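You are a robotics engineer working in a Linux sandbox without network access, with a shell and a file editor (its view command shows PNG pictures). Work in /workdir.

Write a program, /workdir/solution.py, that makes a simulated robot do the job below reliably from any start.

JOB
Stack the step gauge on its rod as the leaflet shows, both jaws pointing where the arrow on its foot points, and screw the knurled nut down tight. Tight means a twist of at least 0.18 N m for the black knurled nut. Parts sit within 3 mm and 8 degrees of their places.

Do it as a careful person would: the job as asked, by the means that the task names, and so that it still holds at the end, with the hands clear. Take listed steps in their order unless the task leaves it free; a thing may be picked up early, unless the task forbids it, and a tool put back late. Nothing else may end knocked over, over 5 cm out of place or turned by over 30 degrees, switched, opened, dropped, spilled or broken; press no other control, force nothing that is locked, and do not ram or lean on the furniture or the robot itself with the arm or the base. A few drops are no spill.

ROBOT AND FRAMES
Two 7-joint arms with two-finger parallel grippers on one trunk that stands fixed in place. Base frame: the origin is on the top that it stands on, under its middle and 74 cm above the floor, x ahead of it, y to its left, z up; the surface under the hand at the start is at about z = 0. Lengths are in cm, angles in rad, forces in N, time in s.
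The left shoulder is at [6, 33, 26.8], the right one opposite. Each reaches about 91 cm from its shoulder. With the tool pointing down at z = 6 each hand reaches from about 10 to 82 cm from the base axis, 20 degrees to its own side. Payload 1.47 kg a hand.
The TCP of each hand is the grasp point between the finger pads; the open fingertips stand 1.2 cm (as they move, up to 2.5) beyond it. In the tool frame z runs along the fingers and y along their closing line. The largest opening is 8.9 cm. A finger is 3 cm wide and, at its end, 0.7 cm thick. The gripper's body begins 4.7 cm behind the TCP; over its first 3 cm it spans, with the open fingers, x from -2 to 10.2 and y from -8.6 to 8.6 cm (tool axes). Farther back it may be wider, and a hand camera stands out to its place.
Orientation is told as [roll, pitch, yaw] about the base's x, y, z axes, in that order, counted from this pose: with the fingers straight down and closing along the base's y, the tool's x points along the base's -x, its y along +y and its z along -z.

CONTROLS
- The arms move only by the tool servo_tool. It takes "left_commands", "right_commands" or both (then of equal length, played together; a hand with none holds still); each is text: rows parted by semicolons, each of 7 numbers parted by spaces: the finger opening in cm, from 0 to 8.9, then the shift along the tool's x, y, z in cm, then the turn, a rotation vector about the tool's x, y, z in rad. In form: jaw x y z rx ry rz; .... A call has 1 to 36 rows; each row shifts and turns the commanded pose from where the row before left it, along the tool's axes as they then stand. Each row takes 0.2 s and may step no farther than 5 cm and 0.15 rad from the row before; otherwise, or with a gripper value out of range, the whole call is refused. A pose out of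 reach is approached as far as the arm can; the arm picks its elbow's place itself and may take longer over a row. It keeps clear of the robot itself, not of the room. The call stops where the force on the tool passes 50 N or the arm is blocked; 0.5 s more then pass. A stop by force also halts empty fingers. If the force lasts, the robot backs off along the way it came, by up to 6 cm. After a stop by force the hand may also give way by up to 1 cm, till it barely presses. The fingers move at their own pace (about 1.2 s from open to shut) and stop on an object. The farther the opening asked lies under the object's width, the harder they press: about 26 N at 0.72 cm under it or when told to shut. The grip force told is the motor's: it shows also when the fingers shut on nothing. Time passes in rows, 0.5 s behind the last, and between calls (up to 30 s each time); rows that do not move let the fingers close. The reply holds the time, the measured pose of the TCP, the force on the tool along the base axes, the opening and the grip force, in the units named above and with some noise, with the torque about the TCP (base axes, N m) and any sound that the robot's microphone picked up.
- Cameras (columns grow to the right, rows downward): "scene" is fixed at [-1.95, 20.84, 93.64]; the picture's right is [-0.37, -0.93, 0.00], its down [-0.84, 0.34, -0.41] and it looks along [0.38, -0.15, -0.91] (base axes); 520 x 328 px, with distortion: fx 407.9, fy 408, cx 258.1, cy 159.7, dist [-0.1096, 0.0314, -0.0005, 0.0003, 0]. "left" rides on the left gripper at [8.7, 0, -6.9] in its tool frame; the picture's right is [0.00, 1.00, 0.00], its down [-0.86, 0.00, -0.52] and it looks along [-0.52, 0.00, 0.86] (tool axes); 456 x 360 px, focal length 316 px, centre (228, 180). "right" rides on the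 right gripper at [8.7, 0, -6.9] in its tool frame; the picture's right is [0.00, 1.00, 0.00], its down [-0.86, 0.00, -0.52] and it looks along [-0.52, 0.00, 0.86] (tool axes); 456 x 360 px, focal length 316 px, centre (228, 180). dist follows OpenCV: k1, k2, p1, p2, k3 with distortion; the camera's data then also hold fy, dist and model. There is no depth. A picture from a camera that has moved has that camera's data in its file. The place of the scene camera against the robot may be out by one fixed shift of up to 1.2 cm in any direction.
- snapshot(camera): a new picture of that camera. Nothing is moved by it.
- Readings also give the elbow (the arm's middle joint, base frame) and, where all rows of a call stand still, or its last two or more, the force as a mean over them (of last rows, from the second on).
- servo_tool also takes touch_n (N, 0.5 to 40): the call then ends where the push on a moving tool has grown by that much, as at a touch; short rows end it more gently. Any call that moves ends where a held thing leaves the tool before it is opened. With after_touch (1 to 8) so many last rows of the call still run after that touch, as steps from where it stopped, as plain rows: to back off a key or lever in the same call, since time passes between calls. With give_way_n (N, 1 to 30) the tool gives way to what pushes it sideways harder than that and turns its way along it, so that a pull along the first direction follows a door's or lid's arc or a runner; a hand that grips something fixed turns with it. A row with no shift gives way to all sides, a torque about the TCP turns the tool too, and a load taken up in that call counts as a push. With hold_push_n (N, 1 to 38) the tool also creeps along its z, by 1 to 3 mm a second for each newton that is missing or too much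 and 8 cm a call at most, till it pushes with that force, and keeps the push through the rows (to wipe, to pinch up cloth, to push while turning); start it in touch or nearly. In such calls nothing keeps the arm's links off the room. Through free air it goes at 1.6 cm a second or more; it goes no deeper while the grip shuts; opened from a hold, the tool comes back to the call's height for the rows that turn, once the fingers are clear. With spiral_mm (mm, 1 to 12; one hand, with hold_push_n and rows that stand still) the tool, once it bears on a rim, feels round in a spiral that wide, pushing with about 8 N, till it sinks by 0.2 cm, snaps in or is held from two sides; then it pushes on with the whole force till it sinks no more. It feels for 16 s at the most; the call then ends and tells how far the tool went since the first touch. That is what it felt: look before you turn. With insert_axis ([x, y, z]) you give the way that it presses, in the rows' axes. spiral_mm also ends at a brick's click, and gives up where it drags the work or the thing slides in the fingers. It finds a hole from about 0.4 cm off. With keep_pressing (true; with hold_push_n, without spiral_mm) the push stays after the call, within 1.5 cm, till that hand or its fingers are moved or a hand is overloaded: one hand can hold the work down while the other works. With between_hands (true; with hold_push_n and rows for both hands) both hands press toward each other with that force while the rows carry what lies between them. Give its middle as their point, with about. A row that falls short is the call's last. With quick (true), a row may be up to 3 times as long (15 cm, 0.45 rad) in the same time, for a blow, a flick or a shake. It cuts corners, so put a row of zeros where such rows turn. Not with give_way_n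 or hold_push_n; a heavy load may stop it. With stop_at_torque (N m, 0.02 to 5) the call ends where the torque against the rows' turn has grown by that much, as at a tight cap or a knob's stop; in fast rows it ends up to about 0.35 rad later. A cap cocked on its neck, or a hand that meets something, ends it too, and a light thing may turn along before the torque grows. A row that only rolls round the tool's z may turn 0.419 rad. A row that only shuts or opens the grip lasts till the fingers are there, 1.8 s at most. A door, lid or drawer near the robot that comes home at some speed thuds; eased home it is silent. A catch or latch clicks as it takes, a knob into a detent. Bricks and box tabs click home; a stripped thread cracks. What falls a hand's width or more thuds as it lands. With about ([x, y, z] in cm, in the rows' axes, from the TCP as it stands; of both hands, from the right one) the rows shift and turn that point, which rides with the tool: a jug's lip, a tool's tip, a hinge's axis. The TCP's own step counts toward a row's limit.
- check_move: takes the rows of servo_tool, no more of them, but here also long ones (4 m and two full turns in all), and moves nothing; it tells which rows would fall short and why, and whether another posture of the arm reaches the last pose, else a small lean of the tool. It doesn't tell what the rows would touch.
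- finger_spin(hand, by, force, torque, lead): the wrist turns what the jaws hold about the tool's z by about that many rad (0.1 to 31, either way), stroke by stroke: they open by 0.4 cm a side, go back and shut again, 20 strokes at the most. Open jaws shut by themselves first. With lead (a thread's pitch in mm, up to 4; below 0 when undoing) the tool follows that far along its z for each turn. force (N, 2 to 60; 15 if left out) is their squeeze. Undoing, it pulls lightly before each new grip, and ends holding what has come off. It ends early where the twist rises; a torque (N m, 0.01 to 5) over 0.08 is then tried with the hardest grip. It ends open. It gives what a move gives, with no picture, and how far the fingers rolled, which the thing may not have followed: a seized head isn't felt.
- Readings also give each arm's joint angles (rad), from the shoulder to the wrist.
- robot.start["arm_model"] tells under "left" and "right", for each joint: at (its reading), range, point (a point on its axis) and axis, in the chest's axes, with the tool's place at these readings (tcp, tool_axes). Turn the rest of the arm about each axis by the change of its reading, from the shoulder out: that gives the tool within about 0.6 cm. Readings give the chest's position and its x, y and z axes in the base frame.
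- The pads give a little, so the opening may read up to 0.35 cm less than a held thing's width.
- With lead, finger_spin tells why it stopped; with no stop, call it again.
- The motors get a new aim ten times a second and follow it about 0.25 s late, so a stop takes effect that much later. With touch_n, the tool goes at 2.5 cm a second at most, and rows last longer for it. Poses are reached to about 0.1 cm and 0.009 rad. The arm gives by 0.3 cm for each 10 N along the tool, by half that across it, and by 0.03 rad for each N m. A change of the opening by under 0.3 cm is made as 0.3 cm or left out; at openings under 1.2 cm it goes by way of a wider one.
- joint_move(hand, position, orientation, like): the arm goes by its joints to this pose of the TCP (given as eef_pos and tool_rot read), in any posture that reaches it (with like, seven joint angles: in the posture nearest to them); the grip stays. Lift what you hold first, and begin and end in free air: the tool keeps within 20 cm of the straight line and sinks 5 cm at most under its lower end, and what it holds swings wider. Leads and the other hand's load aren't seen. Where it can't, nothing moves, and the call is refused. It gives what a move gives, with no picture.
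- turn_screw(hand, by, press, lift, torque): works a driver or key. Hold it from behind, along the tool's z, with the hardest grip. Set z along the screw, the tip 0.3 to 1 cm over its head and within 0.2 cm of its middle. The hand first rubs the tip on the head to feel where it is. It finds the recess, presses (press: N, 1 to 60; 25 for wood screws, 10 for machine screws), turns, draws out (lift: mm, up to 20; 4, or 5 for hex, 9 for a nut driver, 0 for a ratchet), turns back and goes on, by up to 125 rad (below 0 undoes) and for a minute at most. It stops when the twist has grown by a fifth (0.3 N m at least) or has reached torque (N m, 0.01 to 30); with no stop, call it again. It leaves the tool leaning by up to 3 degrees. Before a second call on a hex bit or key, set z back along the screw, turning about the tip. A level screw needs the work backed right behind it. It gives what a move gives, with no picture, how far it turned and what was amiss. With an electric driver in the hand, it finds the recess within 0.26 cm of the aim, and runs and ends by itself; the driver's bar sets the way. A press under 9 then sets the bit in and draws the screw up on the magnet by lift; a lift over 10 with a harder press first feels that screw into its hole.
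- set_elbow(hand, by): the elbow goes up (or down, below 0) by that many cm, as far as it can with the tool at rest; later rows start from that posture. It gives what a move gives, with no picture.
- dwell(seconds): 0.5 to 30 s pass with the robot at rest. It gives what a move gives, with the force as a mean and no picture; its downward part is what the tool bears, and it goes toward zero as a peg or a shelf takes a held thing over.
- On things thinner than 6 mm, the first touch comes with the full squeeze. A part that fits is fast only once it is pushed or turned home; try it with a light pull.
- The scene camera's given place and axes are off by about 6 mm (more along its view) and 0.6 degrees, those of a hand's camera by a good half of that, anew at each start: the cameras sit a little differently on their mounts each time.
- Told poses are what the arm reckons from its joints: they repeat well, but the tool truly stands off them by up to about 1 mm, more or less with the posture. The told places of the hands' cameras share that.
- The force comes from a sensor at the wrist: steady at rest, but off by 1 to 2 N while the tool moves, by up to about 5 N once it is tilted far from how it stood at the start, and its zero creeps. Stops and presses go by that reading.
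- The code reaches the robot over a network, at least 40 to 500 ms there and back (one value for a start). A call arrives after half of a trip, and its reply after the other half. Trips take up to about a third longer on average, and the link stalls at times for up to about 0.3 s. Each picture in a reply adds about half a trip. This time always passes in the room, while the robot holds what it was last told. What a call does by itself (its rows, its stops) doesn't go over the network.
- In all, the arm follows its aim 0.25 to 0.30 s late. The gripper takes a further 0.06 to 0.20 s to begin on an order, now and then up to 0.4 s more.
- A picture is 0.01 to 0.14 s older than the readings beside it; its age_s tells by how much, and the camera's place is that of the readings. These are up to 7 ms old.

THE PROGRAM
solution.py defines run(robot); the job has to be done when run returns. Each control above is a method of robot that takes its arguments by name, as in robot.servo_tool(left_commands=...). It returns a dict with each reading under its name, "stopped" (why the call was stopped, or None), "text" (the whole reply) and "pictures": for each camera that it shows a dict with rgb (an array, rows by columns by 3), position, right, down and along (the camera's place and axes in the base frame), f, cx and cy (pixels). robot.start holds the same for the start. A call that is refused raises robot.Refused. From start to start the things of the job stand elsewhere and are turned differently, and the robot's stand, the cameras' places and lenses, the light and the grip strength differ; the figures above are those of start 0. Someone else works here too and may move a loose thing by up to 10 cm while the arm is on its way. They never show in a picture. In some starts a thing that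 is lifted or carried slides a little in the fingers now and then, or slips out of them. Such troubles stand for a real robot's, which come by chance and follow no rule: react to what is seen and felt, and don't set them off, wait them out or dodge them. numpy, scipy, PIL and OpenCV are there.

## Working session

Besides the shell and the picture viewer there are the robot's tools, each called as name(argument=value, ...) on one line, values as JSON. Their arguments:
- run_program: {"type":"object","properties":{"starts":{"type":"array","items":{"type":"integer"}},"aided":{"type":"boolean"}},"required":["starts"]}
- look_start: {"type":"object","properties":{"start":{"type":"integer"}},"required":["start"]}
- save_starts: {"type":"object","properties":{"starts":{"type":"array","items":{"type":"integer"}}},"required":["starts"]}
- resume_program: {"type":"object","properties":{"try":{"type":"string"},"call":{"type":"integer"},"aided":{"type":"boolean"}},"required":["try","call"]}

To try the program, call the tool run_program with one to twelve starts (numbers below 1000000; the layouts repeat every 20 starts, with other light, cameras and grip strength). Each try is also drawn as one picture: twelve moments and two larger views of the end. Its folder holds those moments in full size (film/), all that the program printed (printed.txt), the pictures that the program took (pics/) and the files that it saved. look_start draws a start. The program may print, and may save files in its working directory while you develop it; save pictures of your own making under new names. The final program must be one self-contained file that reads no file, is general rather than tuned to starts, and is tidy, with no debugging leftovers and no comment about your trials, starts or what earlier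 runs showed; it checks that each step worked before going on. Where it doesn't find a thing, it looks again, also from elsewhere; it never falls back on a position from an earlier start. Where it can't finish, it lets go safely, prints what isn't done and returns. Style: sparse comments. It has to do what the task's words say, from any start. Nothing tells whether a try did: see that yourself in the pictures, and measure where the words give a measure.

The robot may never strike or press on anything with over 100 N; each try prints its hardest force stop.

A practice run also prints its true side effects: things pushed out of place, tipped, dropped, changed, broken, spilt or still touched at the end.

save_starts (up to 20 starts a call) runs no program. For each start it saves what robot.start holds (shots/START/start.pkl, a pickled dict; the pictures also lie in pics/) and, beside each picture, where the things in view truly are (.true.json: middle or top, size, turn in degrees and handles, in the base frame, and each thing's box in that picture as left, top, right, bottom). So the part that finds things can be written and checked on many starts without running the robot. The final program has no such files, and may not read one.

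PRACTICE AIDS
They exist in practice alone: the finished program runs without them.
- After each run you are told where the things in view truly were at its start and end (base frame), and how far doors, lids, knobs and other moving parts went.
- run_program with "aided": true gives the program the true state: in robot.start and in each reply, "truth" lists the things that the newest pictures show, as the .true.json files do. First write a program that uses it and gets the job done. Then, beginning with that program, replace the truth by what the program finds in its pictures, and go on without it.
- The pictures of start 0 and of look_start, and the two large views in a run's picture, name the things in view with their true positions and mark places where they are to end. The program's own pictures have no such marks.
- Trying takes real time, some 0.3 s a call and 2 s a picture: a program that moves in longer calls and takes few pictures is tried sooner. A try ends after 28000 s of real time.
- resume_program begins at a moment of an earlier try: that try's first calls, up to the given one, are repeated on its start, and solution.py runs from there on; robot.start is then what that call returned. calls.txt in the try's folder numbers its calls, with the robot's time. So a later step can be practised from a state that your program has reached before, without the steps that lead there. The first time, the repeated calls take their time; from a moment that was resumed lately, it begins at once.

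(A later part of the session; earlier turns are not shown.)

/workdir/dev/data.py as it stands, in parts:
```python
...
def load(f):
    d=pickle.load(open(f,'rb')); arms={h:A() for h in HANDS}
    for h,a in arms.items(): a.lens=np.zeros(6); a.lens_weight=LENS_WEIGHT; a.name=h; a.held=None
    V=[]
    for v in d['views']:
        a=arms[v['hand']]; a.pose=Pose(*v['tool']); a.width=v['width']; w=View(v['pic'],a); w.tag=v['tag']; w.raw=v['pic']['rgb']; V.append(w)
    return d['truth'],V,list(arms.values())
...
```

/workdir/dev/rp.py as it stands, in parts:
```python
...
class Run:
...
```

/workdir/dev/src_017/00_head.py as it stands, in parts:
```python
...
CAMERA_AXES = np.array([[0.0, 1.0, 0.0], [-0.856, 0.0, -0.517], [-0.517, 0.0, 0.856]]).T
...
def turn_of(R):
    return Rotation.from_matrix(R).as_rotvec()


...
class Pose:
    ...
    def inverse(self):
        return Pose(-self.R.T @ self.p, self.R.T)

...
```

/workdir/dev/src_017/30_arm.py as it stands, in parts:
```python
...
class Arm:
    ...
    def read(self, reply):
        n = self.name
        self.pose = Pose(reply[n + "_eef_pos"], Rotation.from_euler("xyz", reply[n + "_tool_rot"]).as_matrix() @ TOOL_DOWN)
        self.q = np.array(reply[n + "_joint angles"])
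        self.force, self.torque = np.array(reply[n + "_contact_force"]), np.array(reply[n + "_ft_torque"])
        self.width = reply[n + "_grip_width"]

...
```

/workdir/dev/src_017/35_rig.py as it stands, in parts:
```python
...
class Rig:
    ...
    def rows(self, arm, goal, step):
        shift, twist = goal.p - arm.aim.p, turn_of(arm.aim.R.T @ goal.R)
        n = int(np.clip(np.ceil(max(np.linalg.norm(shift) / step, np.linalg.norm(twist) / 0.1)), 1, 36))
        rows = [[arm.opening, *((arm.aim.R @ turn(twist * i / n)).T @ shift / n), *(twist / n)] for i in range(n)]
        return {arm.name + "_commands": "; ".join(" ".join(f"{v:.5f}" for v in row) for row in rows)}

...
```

```bash
cd /workdir; cat dev/lg.sh; for r in "205 105 117" "227 305 319" "210 388 400"; do set -- $r; echo "== $1"; awk -v a=$2 -v b=$3 '/^  #/{split($1,x,"#"); n=x[2]+0} n>=a&&n<=b' runs/017_start$1/log.txt | cut -c1-190; done
```

```text
#!/bin/bash
# lg.sh RUN from-pattern n
f=$(ls -d /workdir/runs/$1*)/log.txt
awk -v p="$2" -v n="${3:-40}" '$0~p&&!s{s=1} s&&n-->0' $f | grep -v "snapshot" | cut -c1-${4:-190}
== 205
  #105 199s joint r [37.47, -38.15, 22.98] [0.007, 0.021, -0.557] F [-0.3, 0.0, -0.1] T [-0.01, -0.04, 0.01] w 8.89 0.0   dq 0.01
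  #106 201s joint r [23.91, -59.98, 36.03] [-0.002, 0.002, -2.601] F [-0.6, 0.0, -0.3] T [-0.01, -0.07, 0.0] w 8.89 0.1   dq 0.05
  #107 203s joint l [51.1, 31.19, 32.03] [-0.004, -0.007, 1.914] F [0.1, 0.0, -0.2] T [-0.02, 0.0, 0.01] w 3.19 0.1   dq 0.02
  #108 206s joint l [34.08, -16.03, 22.94] [0.003, 0.0, 1.231] F [0.2, -0.1, 0.2] T [0.01, 0.02, 0.01] w 3.19 0.1   dq 0.04
  #109 207s joint l [33.6, -28.07, 10.47] [0.005, -0.001, 1.231] F [0.2, -0.2, -0.1] T [0.02, 0.01, 0.0] w 3.19 0.1   dq 0.06
  #110 snapshot left
hover jaw err [-0.08  0.05  0.  ] t0.0/0.0 score 10.4 0.71 10.4 0.77 [ 0.07 -0.24  0.  ]
  #111 209s servo l [33.55, -28.15, 10.52] [0.003, 0.0, 1.231] F [-0.1, -0.5, 0.1] T [0.06, -0.04, 0.0] w 3.19 0.2   
  #112 213s servo l [33.58, -28.13, 4.47] [0.003, 0.0, 1.231] F [0.1, -0.2, 0.1] T [0.02, 0.0, 0.0] w 3.19 0.1   
  #113 214s servo l [33.58, -28.13, 4.46] [0.003, 0.0, 1.231] F [0.0, -0.2, 0.1] T [0.02, -0.03, 0.01] w 1.61 0.0   
  #114 215s servo l [33.58, -28.13, 4.45] [0.003, 0.0, 1.231] F [0.1, -0.3, 0.2] T [0.03, -0.01, 0.0] w 3.19 0.1   
  #115 217s servo l [33.53, -28.13, 10.45] [0.003, 0.0, 1.231] F [-0.2, 0.0, -0.5] T [-0.01, -0.05, 0.01] w 3.19 0.1   
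TROUBLE the fingers missed the jaw
  #116 219s servo l [33.54, -28.16, 10.5] [0.003, 0.0, 1.231] F [-0.4, -0.1, 0.1] T [0.0, -0.08, 0.01] w 8.89 0.0   
  #117 219s servo r [23.95, -59.96, 36.0] [-0.003, 0.0, -2.597] F [-0.5, 0.2, -0.2] T [-0.04, -0.06, 0.0] w 8.89 0.1   
== 227
  #305 579s joint r [35.89, -34.44, 23.03] [0.0, 0.016, -2.023] F [0.2, 0.1, 0.2] T [-0.03, 0.03, 0.02] w 8.88 0.1   dq 0.01
  #306 580s joint r [36.38, -22.52, 9.43] [0.0, 0.014, -2.019] F [0.1, -0.2, 1.0] T [0.01, 0.01, 0.01] w 8.88 0.1   dq 0.01
  #307 snapshot right
  #308 584s joint r [36.51, -22.48, 9.39] [0.002, 0.019, -0.45] F [0.6, 0.1, 0.5] T [-0.02, 0.08, 0.02] w 8.88 0.1   dq 0.01
  #309 snapshot right
inspect jaw err [-0.01  0.04 -0.05] t44.1/46.0 score 10.9 0.77 2 {}
pick jaw right lean 0 [-2.2   0.32  1.52] 2.4 4.0
  #310 588s servo r [36.51, -22.48, 9.38] [0.002, 0.019, -0.452] F [0.3, -0.2, 0.5] T [0.02, 0.04, 0.01] w 4.76 0.0   
  #311 593s joint r [37.35, -22.71, 8.66] [0.003, -0.002, 2.389] F [0.4, -0.1, 0.3] T [0.01, 0.06, 0.02] w 4.76 0.0   dq 0.02
  #312 snapshot right
hover jaw err [ 0.01  0.05 -0.06] t44.2/46.0 score 10.7 0.74 12.0 0.76 [ 0.07 -0.03  0.  ]
  #313 595s servo r [37.34, -22.67, 8.66] [0.009, 0.003, 2.384] F [0.2, 0.0, 0.6] T [0.0, 0.03, 0.01] w 4.76 0.1   
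  #314 599s servo r [37.3, -22.74, 2.68] [0.01, 0.003, 2.382] F [0.3, -0.1, 0.8] T [0.0, 0.06, 0.01] w 4.76 0.4   
  #315 601s servo r [37.27, -22.74, 2.67] [0.01, 0.007, 2.382] F [0.4, -0.1, 0.9] T [0.01, 0.07, 0.02] w 1.59 0.1 stopped in row 1 (right hand): the held thing left the tool; the commanded p
  #316 602s servo r [37.28, -22.74, 2.66] [0.009, 0.007, 2.382] F [0.6, 0.2, 0.6] T [0.0, 0.06, 0.01] w 4.8 0.4   
  #317 604s servo r [37.28, -22.72, 8.63] [0.007, 0.009, 2.382] F [0.4, 0.0, 0.5] T [-0.01, 0.06, 0.01] w 4.8 0.1   
TROUBLE the fingers missed the jaw
  #318 606s servo l [24.05, 59.92, 36.0] [0.0, -0.002, 2.601] F [0.5, 0.1, 0.2] T [-0.01, 0.07, 0.02] w 8.84 0.1   
  #319 607s servo r [37.33, -22.64, 10.02] [0.007, 0.009, 2.382] F [0.4, 0.0, 0.3] T [0.0, 0.06, 0.02] w 4.8 0.0   
== 210
  #388 snapshot left
inspect 15 mm s err [-0.01 -0.09  0.  ] t90.0/90.0 score 8.7 0.75 2 {'nut': -0.7, 'colla': -2.7}
pick 15 mm steel block left lean 50 [0.   1.8  1.62] 2.4 2.4
  #389 553s servo l [40.02, 32.87, 9.43] [0.0, 0.014, 2.349] F [0.1, 0.2, 0.1] T [-0.05, 0.02, -0.02] w 3.19 0.1   
  #390 554s joint l [40.09, 32.89, 23.07] [-0.002, 0.016, 2.349] F [0.0, 0.3, -0.2] T [-0.07, -0.01, -0.01] w 3.19 0.0   dq 0.00
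  #391 557s joint l [41.65, 33.28, 23.02] [-0.005, 0.875, 0.29] F [-0.2, 1.5, -0.4] T [-0.12, 0.05, 0.17] w 3.19 0.0   dq 0.01
  #392 559s joint l [41.58, 33.25, 8.97] [0.0, 0.88, 0.292] F [0.1, 1.4, -0.4] T [-0.1, 0.06, 0.16] w 3.19 0.1   dq 0.01
  #393 snapshot left
hover 15 mm s err [-0.01 -0.09  0.  ] t90.0/90.0 score 7.5 0.73 4.8 0.70 [-0.04  0.06  0.  ]
  #394 560s servo l [41.62, 33.28, 9.01] [-0.002, 0.875, 0.293] F [0.3, 1.5, -0.3] T [-0.12, 0.07, 0.16] w 3.19 0.1   
  #395 563s servo l [41.64, 33.3, 2.93] [-0.002, 0.874, 0.292] F [0.0, 1.6, -0.3] T [-0.12, 0.05, 0.19] w 3.19 0.1   
  #396 564s servo l [41.64, 33.3, 2.93] [-0.002, 0.874, 0.293] F [0.0, 1.6, -0.3] T [-0.12, 0.05, 0.19] w 1.6 0.1   
  #397 566s servo l [41.64, 33.3, 2.93] [-0.002, 0.874, 0.291] F [0.0, 1.5, -0.3] T [-0.11, 0.05, 0.17] w 3.19 0.1   
  #398 567s servo l [41.59, 33.3, 8.92] [-0.002, 0.872, 0.293] F [0.0, 1.3, -0.4] T [-0.09, 0.06, 0.14] w 3.19 0.1   
TROUBLE the fingers missed the 15 mm steel block
  #399 568s servo l [41.65, 33.29, 9.94] [-0.002, 0.875, 0.291] F [0.1, 1.7, -0.6] T [-0.14, 0.08, 0.19] w 3.19 0.1   
  #400 570s servo l [41.65, 33.29, 9.92] [-0.002, 0.875, 0.291] F [0.2, 1.7, -0.5] T [-0.14, 0.08, 0.19] w 8.88 0.0   
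```

```bash
cd /workdir; cat > dev/rng.sh <<'E'
#!/bin/bash
# rng.sh RUNPAT from to [grep -v pattern] [width]
awk -v a=$2 -v b=$3 '/^  #/{split($1,x,"#"); n=x[2]+0} n>=a&&n<=b' $(ls -d /workdir/runs/$1*)/log.txt | grep -v "${4:-XXXX}" | cut -c1-${5:-170}
E
chmod +x dev/rng.sh; dev/rng.sh 017_start217 385 560 'snapshot\|joint\|servo' | head -70; dev/rng.sh 017_start217 612 700 'joint' 150| head -120
```

```text
hover 15 mm s err [0.01 0.   0.  ] t90.0/90.0 score 7.5 0.76 7.8 0.92 [ 0.03 -0.02  0.  ]
held prior 15 mm s err [-0.01  0.01 -0.01] t89.9/90.0 score 0.0 0.00
held fit 15 mm s err [ 0.01 -0.06  0.01] t89.9/90.0 score 8.3 0.96 rot 0.0
held fit 15 mm s err [ 0.04 -0.06 -0.03] t89.3/90.0 score 8.4 0.96 rot -0.8
unmoved 8.3
held prior 15 mm s err [0.06 0.   0.07] t89.9/90.0 score 0.0 0.00
held fit 15 mm s err [0.06 0.02 0.06] t89.9/90.0 score 3.9 0.62 rot 0.0
held fit 15 mm s err [-0.21 -0.07  0.35] t88.8/90.0 score 6.0 0.78 rot -1.3
unmoved 4.0
place False lean -30 [43.71 40.62  3.16]
TROUBLE the 15 mm steel block has slipped out
fixtures [21.8, 77.2, 1.5, 2.3]
foot share 0.81
lens [array([ 0.22, -0.22,  0.25]), array([ 0.3 , -0.01,  0.38])]
survey foot err [-0.03 -0.04 -0.  ] yaw -0.11 t0.0 score 21.8 0.00
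survey nut err [-0.11 -0.03 -0.01] t90.0/90.0 score 7.0 0.72
survey collar err [-0.11 -0.09  0.  ] t0.0/0.0 score 8.3 0.88
fixtures [21.9, 70.3, 1.5, 2.3]
foot share 0.78
lens [array([ 0.21, -0.22,  0.26]), array([ 0.3 , -0.02,  0.4 ])]
survey foot err [-0.01 -0.03  0.  ] yaw -0.05 t0.0 score 21.9 0.00
survey nut err [-0.1  -0.01 -0.02] t90.0/90.0 score 6.8 0.71
survey collar err [-0.11 -0.08  0.  ] t0.0/0.0 score 8.2 0.88
fixtures [20.9, 76.5, 1.5, 2.3]
foot share 0.80
lens [array([ 0.22, -0.22,  0.26]), array([ 0.29, -0.02,  0.39])]
survey foot err [-0.03 -0.04 -0.  ] yaw -0.12 t0.0 score 20.9 0.00
survey 15 mm s err [ 0.02 -0.13 -0.05] t0.0/180.0 score 10.8 0.81
survey nut err [-0.1  -0.05 -0.01] t90.0/90.0 score 6.7 0.73
survey collar err [-0.09 -0.11  0.  ] t0.0/0.0 score 8.1 0.86
inspect 15 mm s err [ 0.03 -0.08 -0.05] t0.0/180.0 score 9.3 0.78 2 {'nut': -5.7, 'colla': -3.1}
pick 15 mm steel block left lean -0 [0.   0.6  1.95] 2.4 2.4
hover 15 mm s err [ 0.05 -0.07 -0.05] t0.0/180.0 score 9.0 0.79 8.0 0.76 [0.09 0.02 0.  ]
held prior 15 mm s err [0.04 0.06 0.05] t0.1/180.0 score 0.0 0.00
held fit 15 mm s err [0.18 0.01 0.05] t0.1/180.0 score 9.7 0.87 rot 0.0
held fit 15 mm s err [0.21 0.01 0.02] t1.0/180.0 score 9.7 0.87 rot 1.1
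unmoved 9.7
held prior 15 mm s err [ 0.11 -0.    0.04] t0.1/180.0 score 0.0 0.00
held fit 15 mm s err [ 0.14 -0.05  0.04] t0.1/180.0 score 9.6 0.86 rot 0.0
held fit 15 mm s err [ 0.17 -0.08  0.01] t0.9/180.0 score 9.7 0.87 rot 1.1
unmoved 6.6
place True lean -0 [34.76  0.52 12.87]
held prior 15 mm s err [ 0.2  -0.04  0.03] t0.2/180.0 score 0.0 0.00
held fit 15 mm s err [ 0.16 -0.01  0.03] t0.2/180.0 score 10.6 0.92 rot 0.0
held fit 15 mm s err [ 0.1  -0.01  0.08] t1.2/180.0 score 10.1 0.89 rot -1.3
unmoved 9.1
foot1 foot err [ 0.04 -0.05 -0.  ] yaw -0.16 t0.0 score 29.1 0.95 0.9477357096891037
foot foot err [-0.   -0.02 -0.  ] yaw -0.03 t0.0 score 20.9 0.00
  #616 snapshot right
  #618 snapshot right
inspect collar err [-0.  -0.1  0. ] t0.0/0.0 score 7.9 0.86 2 {'nut': -11.1}
pick collar right lean 0 [ 0.   -0.    2.21] 2.18 2.18
  #619 1044s servo r [30.67, -25.81, 9.43] [0.0, 0.019, -0.501] F [-0.5, -0.3, -1.3] T [0.06, -0.06, -0.04] w 2.92 0.2   
  #621 snapshot right
hover collar err [-0.02 -0.07  0.  ] t0.0/0.0 score 7.5 0.83 7.6 0.88 [-0.02  0.06  0.  ]
  #622 1047s servo r [30.71, -25.82, 10.53] [0.004, 0.003, 0.677] F [-0.4, -0.1, -1.1] T [0.02, -0.05, -0.03] w 2.92 0.0   
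  #623 1051s servo r [30.71, -25.79, 4.49] [0.004, 0.005, 0.677] F [-0.3, -0.2, -1.3] T [0.02, -0.04, -0.04] w 2.92 0.0   
  #624 1052s servo r [30.68, -25.78, 4.51] [0.004, 0.003, 0.677] F [-0.7, -0.1, -1.3] T [0.02, -0.1, -0.03] w 2.16 20.9   
  #625 snapshot right
held prior collar err [ 0.06 -0.04  0.  ] t0.3/1.0 score 0.0 0.00
held fit collar err [ 0.04  0.01 -0.  ] t0.3/1.0 score 6.7 0.83 rot 0.0
held fit collar err [ 0.08  0.01 -0.03] t1.2/1.0 score 6.9 0.85 rot 1.0
unmoved 6.7
  #626 1054s servo r [30.63, -25.76, 10.54] [0.004, 0.0, 0.677] F [-0.5, -0.1, -1.0] T [0.03, -0.07, -0.03] w 2.12 21.7   
  #627 snapshot right
held prior collar err [0.06 0.01 0.17] t0.2/1.0 score 0.0 0.00
held fit collar err [-0.01  0.03  0.17] t0.2/1.0 score 1.9 0.47 rot 0.0
held fit collar err [ 0.14  0.04 -0.1 ] t1.9/1.0 score 7.7 0.92 rot 1.9
unmoved -0.7
place True lean -0 [34.73  1.32 14.41]
  #631 snapshot right
held prior collar err [ 0.02 -0.03  0.15] t0.1/1.0 score 0.0 0.00
held fit collar err [ 0.04 -0.03  0.15] t0.1/1.0 score -1.5 0.22 rot 0.0
held fit collar err [-0.02  0.03 -0.16] t2.1/1.0 score 7.0 0.86 rot 2.2
unmoved -1.8
SLID
foot1 foot err [-0.19  0.01  0.  ] yaw -0.04 t0.0 score 29.3 0.89 0.8931008981730608
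foot foot err [-0.02  0.04  0.  ] yaw -0.17 t0.0 score 20.9 0.00
TROUBLE the collar has slid in the fingers
  #632 1062s servo l [23.97, 60.03, 36.02] [-0.002, 0.002, 2.6] F [0.0, 0.4, 0.1] T [-0.08, 0.0, 0.02] w 8.84 0.1   
  #633 1064s servo r [34.72, 1.3, 21.67] [0.0, -0.002, -2.323] F [-0.2, -0.1, -1.4] T [0.03, -0.02, -0.03] w 2.12 21.6   
  #634 snapshot right
held prior collar err [ 0.   -0.05 -0.17] t2.1/1.0 score 0.0 0.00
held fit collar err [-0.01 -0.03 -0.17] t2.1/1.0 score 7.0 0.87 rot 0.0
held fit collar err [ 0.   -0.03 -0.19] t2.1/1.0 score 7.1 0.87 rot -0.0
unmoved 7.0
place False lean 0 [18.05  9.06  2.71]
  #638 snapshot right
held prior collar err [ 0.05 -0.04 -0.08] t2.2/1.0 score 0.0 0.00
held fit collar err [ 0.03  0.02 -0.08] t2.2/1.0 score 6.7 0.85 rot 0.0
held fit collar err [ 0.04  0.03 -0.09] t2.4/1.0 score 7.0 0.87 rot 0.2
unmoved 5.4
  #639 1071s servo r [18.06, 9.09, 3.55] [-0.002, -0.001, -2.326] F [-0.6, -0.1, -1.5] T [0.03, -0.08, -0.02] w 2.12 21.2   
  #640 1075s servo r [18.08, 9.08, 2.55] [-0.002, -0.001, -2.326] F [-0.3, -0.1, -1.1] T [0.03, -0.05, -0.03] w 2.12 21.6 stopped in row 17 (right han
  #641 1076s servo r [18.08, 9.08, 2.54] [-0.002, -0.001, -2.326] F [-0.4, -0.1, -1.2] T [0.03, -0.05, -0.03] w 2.96 0.0   
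  #642 1078s servo r [18.02, 9.01, 8.6] [-0.002, 0.0, -2.326] F [-0.3, 0.0, -1.2] T [0.0, -0.04, -0.03] w 2.96 0.1   
  #643 1079s servo r [18.01, 9.0, 8.57] [-0.002, -0.001, -2.326] F [-0.5, -0.2, -1.2] T [0.04, -0.06, -0.04] w 8.88 0.0   
  #649 snapshot left
  #651 snapshot left
inspect collar err [0.01 0.02 0.  ] t0.0/0.0 score 7.8 0.89 2 {'nut': -8.7}
pick collar right lean 0 [-0.   -0.    2.21] 2.18 2.18
  #652 1098s servo r [24.0, -59.99, 35.94] [-0.002, 0.003, -2.602] F [-0.6, -0.3, -1.1] T [0.07, -0.08, -0.03] w 3.0 0.1   
  #658 snapshot right
hover collar err [ 0.   -0.03  0.  ] t0.0/0.0 score 6.9 0.79 7.0 0.84 [-0.07 -0.05  0.  ]
  #659 1112s servo r [18.02, 9.0, 8.76] [0.002, 0.002, -2.822] F [-0.6, -0.5, -1.4] T [0.08, -0.08, -0.03] w 3.0 0.0   
  #660 1115s servo r [17.99, 9.03, 2.71] [0.002, 0.0, -2.822] F [-0.7, -0.1, -1.3] T [0.03, -0.1, -0.03] w 3.0 0.0   
  #661 1117s servo r [17.99, 9.03, 2.71] [0.002, 0.0, -2.822] F [-0.3, -0.2, -1.0] T [0.02, -0.05, -0.03] w 2.12 21.4   
  #662 snapshot right
held prior collar err [-0.01 -0.03  0.  ] t0.1/0.0 score 0.0 0.00
held fit collar err [-0.14  0.07  0.  ] t0.1/0.0 score 6.3 0.83 rot 0.0
held fit collar err [ 0.04  0.08 -0.17] t3.0/0.0 score 6.3 0.84 rot 3.0
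unmoved 6.3
  #663 1119s servo r [17.94, 8.92, 8.73] [0.002, 0.0, -2.822] F [-0.5, -0.2, -1.4] T [0.04, -0.08, -0.03] w 2.12 21.6   
  #664 snapshot right
held prior collar err [-0.19 -0.03 -0.02] t0.1/0.0 score 0.0 0.00
held fit collar err [-0.15  0.02 -0.02] t0.1/0.0 score 6.7 0.83 rot 0.0
held fit collar err [-0.    0.05 -0.17] t3.1/0.0 score 6.2 0.84 rot 3.1
unmoved 4.3
SLID
place False lean 0 [17.95  8.99  2.71]
  #666 snapshot right
held prior collar err [ 0.08  0.   -0.16] t3.1/0.0 score 0.0 0.00
held fit collar err [ 0.05  0.07 -0.16] t3.1/0.0 score 6.2 0.83 rot 0.0
held fit collar err [ 0.04  0.1  -0.15] t3.1/0.0 score 6.4 0.85 rot -0.0
unmoved 4.2
  #667 1123s servo r [17.95, 8.99, 3.68] [0.002, 0.0, -2.913] F [-0.2, -0.1, -1.0] T [0.03, -0.03, -0.02] w 2.12 21.6   
  #668 1127s servo r [17.97, 8.98, 2.55] [0.002, 0.0, -2.913] F [-0.3, -0.3, -1.4] T [0.07, -0.04, -0.03] w 2.12 21.0 stopped in row 18 (right hand): 
  #669 1129s servo r [17.96, 8.97, 2.55] [0.002, 0.0, -2.913] F [-0.5, -0.2, -1.3] T [0.06, -0.06, -0.03] w 2.96 0.1   
  #670 1131s servo r [17.93, 9.0, 8.53] [0.0, 0.0, -2.913] F [-0.4, -0.2, -1.6] T [0.04, -0.05, -0.03] w 2.96 0.0   
  #671 1132s servo r [17.92, 9.01, 8.53] [0.002, 0.0, -2.913] F [-0.8, -0.2, -1.3] T [0.04, -0.11, -0.03] w 8.88 0.1   
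  #677 snapshot left
  #679 snapshot left
inspect collar err [-0.03 -0.05  0.  ] t0.0/0.0 score 8.2 0.88 2 {'nut': -8.1}
pick collar right lean 0 [-0.   -0.    2.21] 2.18 2.18
  #680 1149s servo r [23.96, -60.01, 36.02] [-0.002, 0.003, -2.599] F [-0.6, -0.3, -1.5] T [0.07, -0.09, -0.03] w 3.0 0.1   
  #686 snapshot right
hover collar err [-0.03 -0.08  0.  ] t0.0/0.0 score 7.6 0.84 7.0 0.83 [-0.04 -0.06  0.  ]
  #687 1160s servo r [17.94, 8.93, 8.71] [0.002, 0.002, -2.276] F [-0.7, -0.2, -1.3] T [0.04, -0.08, -0.02] w 3.0 0.0   
  #688 1163s servo r [17.94, 8.94, 2.7] [0.002, 0.002, -2.276] F [-0.8, -0.4, -1.4] T [0.07, -0.12, -0.02] w 3.0 0.0   
  #689 1165s servo r [17.95, 8.92, 2.69] [0.002, 0.002, -2.276] F [-0.4, -0.2, -1.0] T [0.04, -0.06, -0.02] w 2.16 21.5   
  #690 snapshot right
held prior collar err [ 0.   -0.05 -0.  ] t0.2/0.0 score 0.0 0.00
held fit collar err [-0.11 -0.01 -0.  ] t0.2/0.0 score 6.5 0.82 rot 0.0
held fit collar err [-0.05 -0.01 -0.05] t2.4/0.0 score 6.4 0.81 rot -2.5
unmoved 6.5
  #691 1167s servo r [17.92, 8.94, 8.66] [0.002, 0.002, -2.276] F [-0.7, 0.2, -1.1] T [-0.02, -0.09, -0.03] w 2.16 21.6   
  #692 snapshot right
held prior collar err [-0.12 -0.08  0.03] t0.2/0.0 score 0.0 0.00
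held fit collar err [-0.15 -0.05  0.03] t0.2/0.0 score 6.5 0.82 rot 0.0
held fit collar err [-0.   -0.04 -0.13] t3.1/0.0 score 6.7 0.84 rot 3.0
unmoved 5.2
SLID
place False lean 0 [17.99  9.01  2.71]
  #694 snapshot right
held prior collar err [-0.02 -0.01 -0.2 ] t3.0/0.0 score 0.0 0.00
held fit collar err [ 0.02  0.01 -0.2 ] t3.0/0.0 score -0.6 0.28 rot 0.0
held fit collar err [ 0.15  0.16 -0.19] t3.3/0.0 score 6.4 0.88 rot 0.3
unmoved -1.4
  #695 1174s servo r [17.99, 9.01, 3.57] [-0.001, 0.0, 2.251] F [-0.7, -0.3, -1.3] T [0.06, -0.09, -0.03] w 2.16 21.2   
  #696 1177s servo r [18.01, 9.06, 2.69] [-0.001, 0.0, 2.251] F [-0.4, 0.0, -0.9] T [0.02, -0.06, -0.03] w 2.16 21.3 stopped in row 16 (right hand): t
  #697 1178s servo r [18.01, 9.06, 2.68] [-0.001, 0.0, 2.251] F [-0.3, -0.1, -1.1] T [0.03, -0.04, -0.03] w 3.0 0.0   
  #698 1180s servo r [17.94, 8.98, 8.67] [-0.002, 0.0, 2.251] F [-0.6, -0.3, -1.1] T [0.06, -0.09, -0.03] w 3.0 0.1   
  #699 1182s servo r [17.99, 9.02, 8.65] [-0.001, 0.0, 2.251] F [-0.6, 0.1, -1.0] T [0.0, -0.08, -0.03] w 8.88 0.0   
```

```bash
cd /workdir; dev/rng.sh 017_start214 420 530 'snapshot\|joint\|servo\|feel' 150| head -50; dev/rng.sh 017_start214 440 530 'snapshot\|joint\|servo' 110| awk 'NR%4==0' | tail -18; dev/rng.sh 017_start214 605 652 'snapshot\|joint' 170| head -80
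```

```text
held prior 15 mm s err [-0.02 -0.06 -0.03] t0.1/174.0 score 0.0 0.00
held fit 15 mm s err [-0.19 -0.1   0.06] t0.1/174.0 score 3.6 0.60 rot 0.0
held fit 15 mm s err [-0.1   0.06  0.12] t5.2/174.0 score 5.8 0.83 rot 5.3
unmoved 2.1
SLID
foot1 foot err [-0.14  0.11  0.08] yaw -0.27 t0.0 score 16.8 0.90 0.8987249141255526
foot foot err [-0.02 -0.02  0.01] yaw -0.21 t0.0 score 28.6 0.00
held prior 15 mm s err [-0.03 -0.05  0.06] t0.2/179.0 score 0.0 0.00
held fit 15 mm s err [-0.23 -0.04  0.2 ] t0.2/179.0 score 5.6 0.75 rot 0.0
held fit 15 mm s err [-0.04  0.04  0.21] t6.5/179.0 score 5.8 0.95 rot 6.7
unmoved 3.7
SLID
foot1 foot err [-0.18  0.09  0.13] yaw -0.56 t0.0 score 16.4 0.87 0.870823155069843
foot foot err [-0.02  0.05  0.01] yaw -0.19 t0.0 score 28.6 0.00
search [0. 0. 0.]
down 0.7 False [-0.6  0.3  2.1] [0.04 0.1  0.  ]
down 0.5 True [-1.1 -0.1  4. ] [0.08 0.24 0.  ]
down 0.5 True [-1.   0.   3.7] [0.07 0.24 0.  ]
down 0.5 True [-0.8  0.1  3.4] [0.05 0.24 0.  ]
down 0.5 True [-0.7  0.2  3.2] [0.04 0.24 0.  ]
down 0.5 True [-0.5  0.4  3. ] [0.03 0.25 0.  ]
seated 0.68 [0.02 0.25 0.  ]
probe F [0.8 0.4 0.1] T [-0.17  0.08  0.07] part-foot [ 0.   0.  11.7] tilt 175 foot [23.6, -12.5, 7.3] 6.0 0
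TROUBLE the 15 mm steel block stops 0.7 cm off its seat
  feel 1.60 1.61 [0.2 0.  1.8] [0.08 0.24 0.  ]
down 0.5 True [-1.1 -0.1  4. ] [0.08 0.24 0.  ]
down 0.5 True [-0.5  0.4  3. ] [0.03 0.25 0.  ]
  feel 0.30 0.69 [ 0.  -0.2  0.7] [0.02 0.25 0.  ]
  feel -0.17 0.69 [ 0.1 -0.1  0.4] [0.02 0.25 0.  ]
  feel -0.67 0.68 [ 0.  -0.2  0.3] [0.02 0.25 0.  ]
  feel -1.17 0.68 [-0.1 -0.3  0.3] [0.02 0.25 0.  ]
  feel -1.68 0.68 [-0.1 -0.3  0.2] [0.02 0.25 0.  ]
  feel -2.20 0.68 [ 0.  -0.3  0.2] [0.02 0.25 0.  ]
  feel -2.73 0.68 [ 0.1 -0.3  0.1] [0.02 0.25 0.  ]
  feel -3.27 0.68 [ 0.1 -0.3  0. ] [0.02 0.25 0.  ]
  feel -3.82 0.68 [ 0.  -0.3  0. ] [0.02 0.25 0.  ]
  feel -4.37 0.68 [ 0.  -0.3 -0.1] [0.02 0.25 0.  ]
  feel -4.92 0.68 [ 0.1 -0.3  0. ] [0.02 0.25 0.  ]
  feel -5.47 0.68 [ 0.  -0.4  0. ] [0.02 0.25 0.  ]
  feel -6.02 0.68 [ 0.1 -0.3  0. ] [0.02 0.25 0.  ]
  feel -6.57 0.68 [ 0.  -0.3  0.1] [0.02 0.25 0.  ]
  feel -7.10 0.68 [ 0.  -0.3  0.1] [0.02 0.25 0.  ]
hover collar err [-0.11 -0.01  0.  ] t0.0/0.0 score 7.6 0.85 8.2 0.91 [0.01 0.01 0.  ]
  #606 942s servo r [22.53, -35.82, 10.88] [0.002, 0.353, 0.66] F [0.2, -0.2, 0.7] T [0.05, 0.0, -0.02] w 2.94 0.1   
  #607 946s servo r [22.61, -35.81, 4.82] [0.002, 0.353, 0.66] F [0.2, 0.2, 1.2] T [0.01, -0.03, 0.01] w 2.94 0.0   
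  #608 948s servo r [22.58, -35.81, 4.8] [0.002, 0.353, 0.66] F [0.1, 0.1, 1.3] T [0.02, -0.03, 0.0] w 2.17 27.1   
held prior collar err [0.02 0.01 0.01] t0.2/0.0 score 0.0 0.00
held fit collar err [-0.    0.05 -0.  ] t0.2/0.0 score 6.9 0.82 rot 0.0
held fit collar err [-0.36  0.03  0.3 ] t4.5/0.0 score 6.5 0.93 rot -4.7
unmoved 6.9
  #610 950s servo r [22.53, -35.79, 10.8] [0.002, 0.353, 0.66] F [0.0, 0.0, 0.6] T [0.02, -0.02, -0.01] w 2.17 27.5   
held prior collar err [ 0.08 -0.02  0.03] t0.2/0.0 score 0.0 0.00
held fit collar err [ 0.05 -0.03  0.02] t0.2/0.0 score 7.0 0.84 rot 0.0
held fit collar err [ 0.32  0.02 -0.22] t2.1/0.0 score 7.5 0.86 rot -2.3
unmoved 6.8
place True lean 20 [ 23.68 -12.51  14.7 ]
held prior collar err [0.05 0.04 0.03] t0.0/0.0 score 0.0 0.00
held fit collar err [-0.01  0.07  0.01] t0.0/0.0 score 5.0 0.69 rot 0.0
held fit collar err [ 0.15  0.14 -0.18] t3.0/0.0 score 6.8 0.84 rot 3.0
unmoved 1.1
SLID
foot1 foot err [-0.04  0.07 -0.01] yaw -0.12 t0.0 score 20.5 0.86 0.8566077100388017
foot foot err [-0.01 -0.01 -0.  ] yaw -0.29 t0.0 score 28.6 0.00
  #616 957s servo r [23.7, -12.59, 18.39] [-0.002, 0.296, 2.14] F [0.5, 0.3, 1.0] T [-0.01, 0.09, -0.03] w 2.17 27.1   
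held prior collar err [ 0.14  0.01 -0.19] t0.1/3.0 score 0.0 0.00
held fit collar err [ 0.14  0.08 -0.19] t0.1/3.0 score 4.9 0.68 rot 0.0
held fit collar err [ 0.22  0.16 -0.27] t5.5/3.0 score 6.7 0.85 rot -5.5
unmoved 1.6
SLID
foot1 foot err [-0.04  0.09 -0.01] yaw -0.16 t0.0 score 20.3 0.88 0.8800857931215944
foot foot err [-0.02  0.01 -0.01] yaw -0.32 t0.0 score 28.6 0.00
TROUBLE the collar has slid in the fingers
  #618 959s servo l [24.01, 59.99, 35.97] [0.0, 0.002, 2.601] F [-0.2, -0.2, 0.0] T [0.05, 0.0, 0.01] w 8.87 0.1   
  #619 961s servo r [23.65, -12.59, 21.61] [-0.002, 0.298, 2.14] F [0.2, 0.1, 0.4] T [0.0, 0.04, -0.01] w 2.17 27.1   
held prior collar err [ 0.26 -0.03 -0.28] t5.4/3.0 score 0.0 0.00
held fit collar err [ 0.26 -0.01 -0.28] t5.4/3.0 score 4.4 0.64 rot 0.0
held fit collar err [ 0.23  0.07 -0.2 ] t5.3/3.0 score 7.6 0.89 rot 0.1
unmoved 3.2
place False lean 10 [21.19  2.71  4.74]
held prior collar err [ 0.21  0.06 -0.24] t12.7/10.0 score 0.0 0.00
held fit collar err [ 0.21  0.11 -0.24] t12.7/10.0 score 4.2 0.63 rot 0.0
held fit collar err [ 0.08  0.19 -0.08] t5.4/10.0 score 6.5 0.82 rot 7.3
unmoved 1.5
SLID
  #625 969s servo r [21.16, 2.74, 5.71] [0.002, 0.171, 2.14] F [0.1, 0.4, 0.8] T [-0.02, 0.03, -0.01] w 2.17 27.1   
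  #626 972s servo r [21.14, 2.7, 4.95] [0.002, 0.171, 2.14] F [0.2, 0.2, 1.3] T [0.01, 0.06, -0.01] w 2.17 27.9 stopped in row 13 (right hand): the force on the tool chan
  #627 973s servo r [21.14, 2.7, 4.94] [0.002, 0.171, 2.14] F [0.2, 0.1, 1.1] T [0.01, 0.05, -0.01] w 2.94 0.1   
  #628 975s servo r [21.11, 2.69, 10.9] [0.002, 0.171, 2.14] F [0.1, 0.2, 0.8] T [-0.02, 0.03, -0.02] w 2.94 0.1   
  #629 977s servo r [21.12, 2.7, 10.88] [0.002, 0.171, 2.14] F [0.3, 0.1, 0.9] T [0.0, 0.06, -0.02] w 8.87 0.1   
inspect collar err [ 0.11  0.08 -0.2 ] t4.0/0.0 score 4.5 0.79 2 {'nut': -6.2}
drag left lean 25 [20.91  3.28  2.1 ] [2.12 2.12 0.  ]
  #639 998s servo l [20.94, 3.05, 9.45] [0.0, 0.019, -0.715] F [-0.1, 0.2, -0.3] T [0.0, 0.0, 0.01] w 0.0 22.7   
  #641 1002s servo l [20.68, 3.31, 6.1] [0.0, 0.431, 0.002] F [-0.1, 1.2, -0.9] T [-0.14, 0.05, 0.08] w 0.0 23.0   
  #642 1005s servo l [20.72, 3.28, 5.64] [0.0, 0.431, 0.002] F [-0.2, 1.4, -0.6] T [-0.16, 0.08, 0.09] w 0.0 22.0 stopped in row 10 (left hand): the force on the tool cha
  #643 1008s servo l [22.76, 5.31, 4.65] [0.0, 0.44, 0.0] F [-2.6, -0.1, 2.3] T [-0.21, 0.14, 0.1] w 0.0 22.2   
  #644 1010s servo l [22.81, 5.42, 10.56] [0.002, 0.438, 0.002] F [0.0, 1.2, -1.0] T [-0.15, 0.08, 0.08] w 0.0 22.6   
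  #645 1012s servo l [22.81, 5.42, 10.57] [0.002, 0.438, 0.002] F [0.0, 1.2, -1.0] T [-0.15, 0.08, 0.09] w 8.83 0.1   
inspect collar err [ 0.63  0.6  -1.8 ] t0.0/0.0 score -5.4 0.00 2 {'nut': -4.7}
TROUBLE the collar is not where it was
  #650 1018s servo l [23.01, 5.45, 9.98] [0.0, 0.014, 1.333] F [-0.1, 0.1, -0.4] T [0.0, 0.01, 0.01] w 8.83 0.0   
  #651 1019s servo l [23.01, 5.46, 9.97] [0.0, 0.014, 1.333] F [-0.2, 0.0, -0.3] T [0.02, 0.0, 0.01] w 8.83 0.1   
  #652 1020s servo r [23.98, -60.0, 36.0] [0.0, -0.002, -2.599] F [0.4, 0.4, 0.7] T [-0.06, 0.07, 0.0] w 8.87 0.0   
```

```bash
cd /workdir; export OMP_NUM_THREADS=1 OPENBLAS_NUM_THREADS=1; dev/rng.sh 017_start214 426 475 'snapshot\|held\|foot\|feel' 330| cut -c1-330 | awk 'NR<9 || NR>30' | head -30;  cat dev/rp.py | head -40
```

```text
  #426 711s servo r [15.92, -10.44, 26.07] [-0.506, -0.504, -1.918] F [0.0, 0.2, -0.3] T [-0.01, -0.04, 0.0] w 2.39 27.4   
  #427 713s servo r [16.48, -11.12, 25.47] [-0.335, -0.543, -2.392] F [0.0, 0.3, 0.1] T [-0.03, -0.07, 0.02] w 2.39 27.1   
  #428 715s servo r [17.34, -11.73, 24.79] [-0.194, -0.53, -2.866] F [0.1, 0.4, 0.0] T [-0.06, -0.05, 0.02] w 2.39 27.7   
  #429 717s servo r [18.56, -12.34, 24.19] [-0.096, -0.498, 2.958] F [0.1, 0.2, -0.1] T [-0.05, -0.02, 0.0] w 2.39 28.1   
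  #430 718s servo r [20.15, -13.07, 23.62] [-0.051, -0.475, 2.52] F [0.5, 0.5, 0.3] T [-0.13, 0.01, 0.03] w 2.39 27.3   
  #431 720s servo r [21.89, -14.13, 23.21] [-0.035, -0.48, 2.094] F [0.4, 0.7, 0.0] T [-0.16, 0.03, 0.03] w 2.39 26.7   
  #432 722s servo r [23.87, -15.31, 22.98] [-0.002, -0.524, 1.672] F [0.6, 0.4, 0.1] T [-0.13, 0.08, 0.03] w 2.39 26.7   
  #433 723s joint r [23.95, -15.33, 19.38] [-0.001, -0.524, 1.674] F [0.5, 0.3, -0.1] T [-0.12, 0.08, 0.02] w 2.39 27.6   dq 0.02
  #453 743s servo r [23.98, -15.68, 14.06] [0.002, -0.735, 1.676] F [0.2, 1.0, 2.1] T [-0.13, 0.08, 0.07] w 2.39 27.6 stopped in row 6 (right hand): the force on the tool changed by as much as was asked; the commanded pose now lies on the row's line, as far along as the tool got {'stopped in row 6 (right hand)': "the force on th
down 0.7 False [-0.6  0.3  2.1] [0.04 0.1  0.  ]
  #454 744s servo r [23.9, -15.68, 14.07] [-0.01, -0.729, 1.672] F [1.8, 5.9, 0.2] T [-0.16, 0.08, 0.01] w 2.39 27.4   
  #455 745s servo r [23.9, -15.67, 14.06] [-0.01, -0.731, 1.674] F [1.3, 3.5, 2.4] T [-0.12, 0.08, 0.04] w 2.39 27.1   
  #456 746s servo r [23.9, -15.68, 13.88] [-0.009, -0.728, 1.672] F [1.4, 0.9, 1.8] T [-0.14, 0.09, 0.06] w 2.39 27.6   
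  #457 746s servo r [23.91, -15.67, 13.77] [-0.009, -0.73, 1.672] F [1.3, 0.7, 1.9] T [-0.14, 0.09, 0.07] w 2.39 26.9   
  #458 747s servo r [23.92, -15.67, 13.68] [-0.009, -0.73, 1.672] F [1.0, 0.7, 1.9] T [-0.17, 0.08, 0.06] w 2.39 27.0   
  #459 748s servo r [23.91, -15.69, 13.63] [-0.009, -0.73, 1.672] F [1.0, 0.7, 1.8] T [-0.17, 0.07, 0.06] w 2.39 27.4   
  #460 749s servo r [23.92, -15.68, 13.56] [-0.009, -0.73, 1.674] F [0.6, 0.6, 1.8] T [-0.15, 0.08, 0.06] w 2.39 27.0   
  #461 750s servo r [23.92, -15.69, 13.46] [-0.009, -0.73, 1.674] F [0.4, 0.6, 1.8] T [-0.15, 0.08, 0.06] w 2.39 27.4   
  #462 751s servo r [23.91, -15.69, 13.44] [-0.009, -0.728, 1.672] F [0.7, 0.7, 1.4] T [-0.15, 0.06, 0.04] w 2.39 27.0   
  #463 753s servo r [23.91, -15.67, 12.76] [-0.007, -0.732, 1.674] F [-0.3, 0.6, 4.0] T [-0.08, 0.12, 0.09] w 2.39 27.5   
down 0.5 True [-1.1 -0.1  4. ] [0.08 0.24 0.  ]
  #464 754s servo r [23.91, -15.67, 12.75] [-0.007, -0.731, 1.672] F [-0.2, 0.7, 3.7] T [-0.1, 0.1, 0.08] w 2.39 27.6   
down 0.5 True [-1.   0.   3.7] [0.07 0.24 0.  ]
  #465 754s servo r [23.91, -15.67, 12.74] [-0.007, -0.73, 1.672] F [0.0, 0.8, 3.4] T [-0.1, 0.11, 0.09] w 2.39 27.4   
down 0.5 True [-0.8  0.1  3.4] [0.05 0.24 0.  ]
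  #466 755s servo r [23.91, -15.67, 12.73] [-0.007, -0.73, 1.672] F [0.1, 0.9, 3.2] T [-0.11, 0.1, 0.09] w 2.39 27.3   
down 0.5 True [-0.7  0.2  3.2] [0.04 0.24 0.  ]
  #467 756s servo r [23.91, -15.67, 12.72] [-0.007, -0.73, 1.672] F [0.3, 1.1, 3.0] T [-0.12, 0.1, 0.08] w 2.39 27.6   
down 0.5 True [-0.5  0.4  3. ] [0.03 0.25 0.  ]
  #468 757s servo r [23.9, -15.67, 12.72] [-0.007, -0.728, 1.672] F [0.8, 0.9, 1.5] T [-0.16, 0.08, 0.05] w 2.39 27.4   
exec(open('/workdir/dev/data.py').read())
import json,os
KN={k.name:k for k in (FOOT,BOARD,LEAFLET,BENCH,*STACK)}
class Run:
    def __init__(s,name):
        s.d=glob.glob('/workdir/runs/'+name+'*')[0]; s.log=open(s.d+'/log.txt').read()
        s.ns=[int(m) for m in re.findall(r'#(\d+) snapshot',s.log)]
        s.fs=[f for f in sorted(glob.glob(s.d+'/pics/*.png'),key=lambda f:int(f.split('/')[-1].split('_')[0])) if not f.split('/')[-1].startswith('000')]
        w=pickle.load(open(s.d+'/world.pkl','rb')) if os.path.exists(s.d+'/world.pkl') else dict(things=[],start=None)
        s.start=w['start']; s.things=[Thing(KN[n],Pose(p,R)) for n,p,R in w['things']]; s.meta={}
        if os.path.exists(s.d+'/views.pkl'):
            f=open(s.d+'/views.pkl','rb')
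            try:
                while 1: m=pickle.load(f); s.meta[m['n']]=m
            except EOFError: pass
        s.arms={h:A() for h in HANDS}
        for h,a in s.arms.items(): a.name=h; a.lens=np.zeros(6); a.lens_weight=LENS_WEIGHT
    def world(s,n): return [Thing(KN[k],Pose(p,R)) for k,p,R in s.meta[n]['things']]
    def view(s,n):
        f=s.fs[s.ns.index(n)]; j=json.load(open(f[:-3]+'json')); j['rgb']=cv2.imread(f)[...,::-1].copy()
        a=s.arms['left' if 'left' in f.split('/')[-1] else 'right']; m=s.meta.get(n)
        if m:
            a.pose=Pose(*m['tool']); a.width=m['width']; a.lens=m['lens']; a.held=m['held'] and KN[m['held']]; a.span=m['span']; a.grasp=m['grasp'] and Pose(*m['grasp'])
        else:
            a.pose=Pose(j['position'],np.array([j[k] for k in ('right','down','along')]).T)@Pose(CAMERA_AT,CAMERA_AXES).inverse(); a.width=8.87; a.held=None
        v=View(j,a); v.raw=j['rgb']; v.n=n
        v.truth=json.load(open(f[:-3]+'true.json'))['things'] if os.path.exists(f[:-3]+'true.json') else m and m['truth']
        return v
class R_:
    class Refused(Exception): pass
def sim(run,n):
    """a Job at snapshot n whose moves are only computed"""
    r=R_(); r.start=run.start; job=Job(r); sc=job.scene; rig=job.rig; m=run.meta[n]; W=run.world(n)
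    sc.fixtures=W[:5]; sc.foot=W[0]; sc.stacked=m['done']; sc.loose=W[5+m['done']:]; sc.stale=False
    for a,q in zip(rig.arms,m['q']): a.q=q; a.pose=a.aim=a.forward(q)[0]
    def jump(arm,goal,q): arm.pose=arm.aim=goal; arm.q=q; rig.parked.discard(arm)
    rig.jump=jump; rig.picture=lambda a:1
    return job,sc,rig
def last_snap(run,n): return max(k for k in run.meta if k<=n)
def _log(*a): pass
```

```bash
cd /workdir; export OMP_NUM_THREADS=1 OPENBLAS_NUM_THREADS=1; cat > /tmp/t12.py <<'E'
exec(open('/workdir/dev/rp.py').read())
for name in ('017_start214','017_start217','017_start212'):
    r=Run(name); rows={'left':[],'right':[]}
    for n,f in zip(r.ns,r.fs):
        j=json.load(open(f[:-3]+'json')); m=r.meta[n]
        cam=Pose(j['position'],np.array([j[k] for k in ('right','down','along')]).T); rel=Pose(*m['tool']).inverse()@cam
        part=(cam.inverse()@Pose(*m['tool']))([0,0,2])
        rows['left' if 'left' in f.split('/')[-1] else 'right'].append([*rel.p,*np.degrees(turn_of(CAMERA_AXES.T@rel.R)),*part,bool(m['held'])])
    for h,a in rows.items():
        a=np.array(a); a=a[a[:,-1]>0]; print(name,h,len(a),'mean',a.mean(0).round(3),'\n  sd',a.std(0).round(3),'max',np.abs(a-a.mean(0)).max(0).round(3))
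print(j.keys(), j)
E
python3 /tmp/t12.py
```

```text
017_start214 left 36 mean [ 8.67 -0.01 -6.91  0.   -0.04  0.05  0.02  2.81 12.11  1.  ] 
  sd [0.05 0.06 0.02 0.07 0.07 0.05 0.06 0.05 0.03 0.  ] max [0.11 0.1  0.05 0.14 0.18 0.09 0.1  0.1  0.09 0.  ]
017_start214 right 26 mean [ 8.66  0.08 -6.91 -0.04 -0.08  0.03 -0.06  2.79 12.11  1.  ] 
  sd [0.05 0.03 0.03 0.05 0.06 0.05 0.03 0.04 0.03 0.  ] max [0.1  0.06 0.07 0.12 0.16 0.11 0.06 0.1  0.06 0.  ]
017_start217 left 33 mean [ 8.66  0.03 -6.92 -0.03 -0.03  0.08 -0.02  2.8  12.11  1.  ] 
  sd [0.05 0.05 0.02 0.04 0.05 0.03 0.05 0.04 0.03 0.  ] max [0.11 0.13 0.06 0.11 0.11 0.08 0.12 0.1  0.09 0.  ]
017_start217 right 37 mean [ 8.64  0.02 -6.91 -0.   -0.04  0.07 -0.01  2.78 12.09  1.  ] 
  sd [0.07 0.06 0.02 0.04 0.04 0.04 0.06 0.07 0.03 0.  ] max [0.14 0.12 0.07 0.09 0.09 0.11 0.11 0.16 0.08 0.  ]
017_start212 left 25 mean [ 8.68 -0.   -6.91 -0.02 -0.03 -0.02  0.01  2.82 12.12  1.  ] 
  sd [0.04 0.06 0.03 0.07 0.06 0.06 0.05 0.03 0.03 0.  ] max [0.07 0.09 0.06 0.15 0.14 0.12 0.07 0.07 0.07 0.  ]
017_start212 right 18 mean [ 8.68  0.01 -6.91 -0.01  0.   -0.   -0.01  2.82 12.12  1.  ] 
  sd [0.06 0.06 0.02 0.06 0.07 0.03 0.07 0.06 0.03 0.  ] max [0.1  0.1  0.04 0.11 0.14 0.06 0.1  0.1  0.05 0.  ]
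dict_keys(['position', 'right', 'down', 'along', 'f', 'cx', 'cy', 'age_s']) {'position': [17.8, 4.3, 26.91], 'right': [0.7726, 0.635, 0.0037], 'down': [0.4989, -0.6106, 0.6151], 'along': [0.3928, -0.4734, -0.7884], 'f': 316.0, 'cx': 228.0, 'cy': 180.0, 'age_s': 0.046}
```

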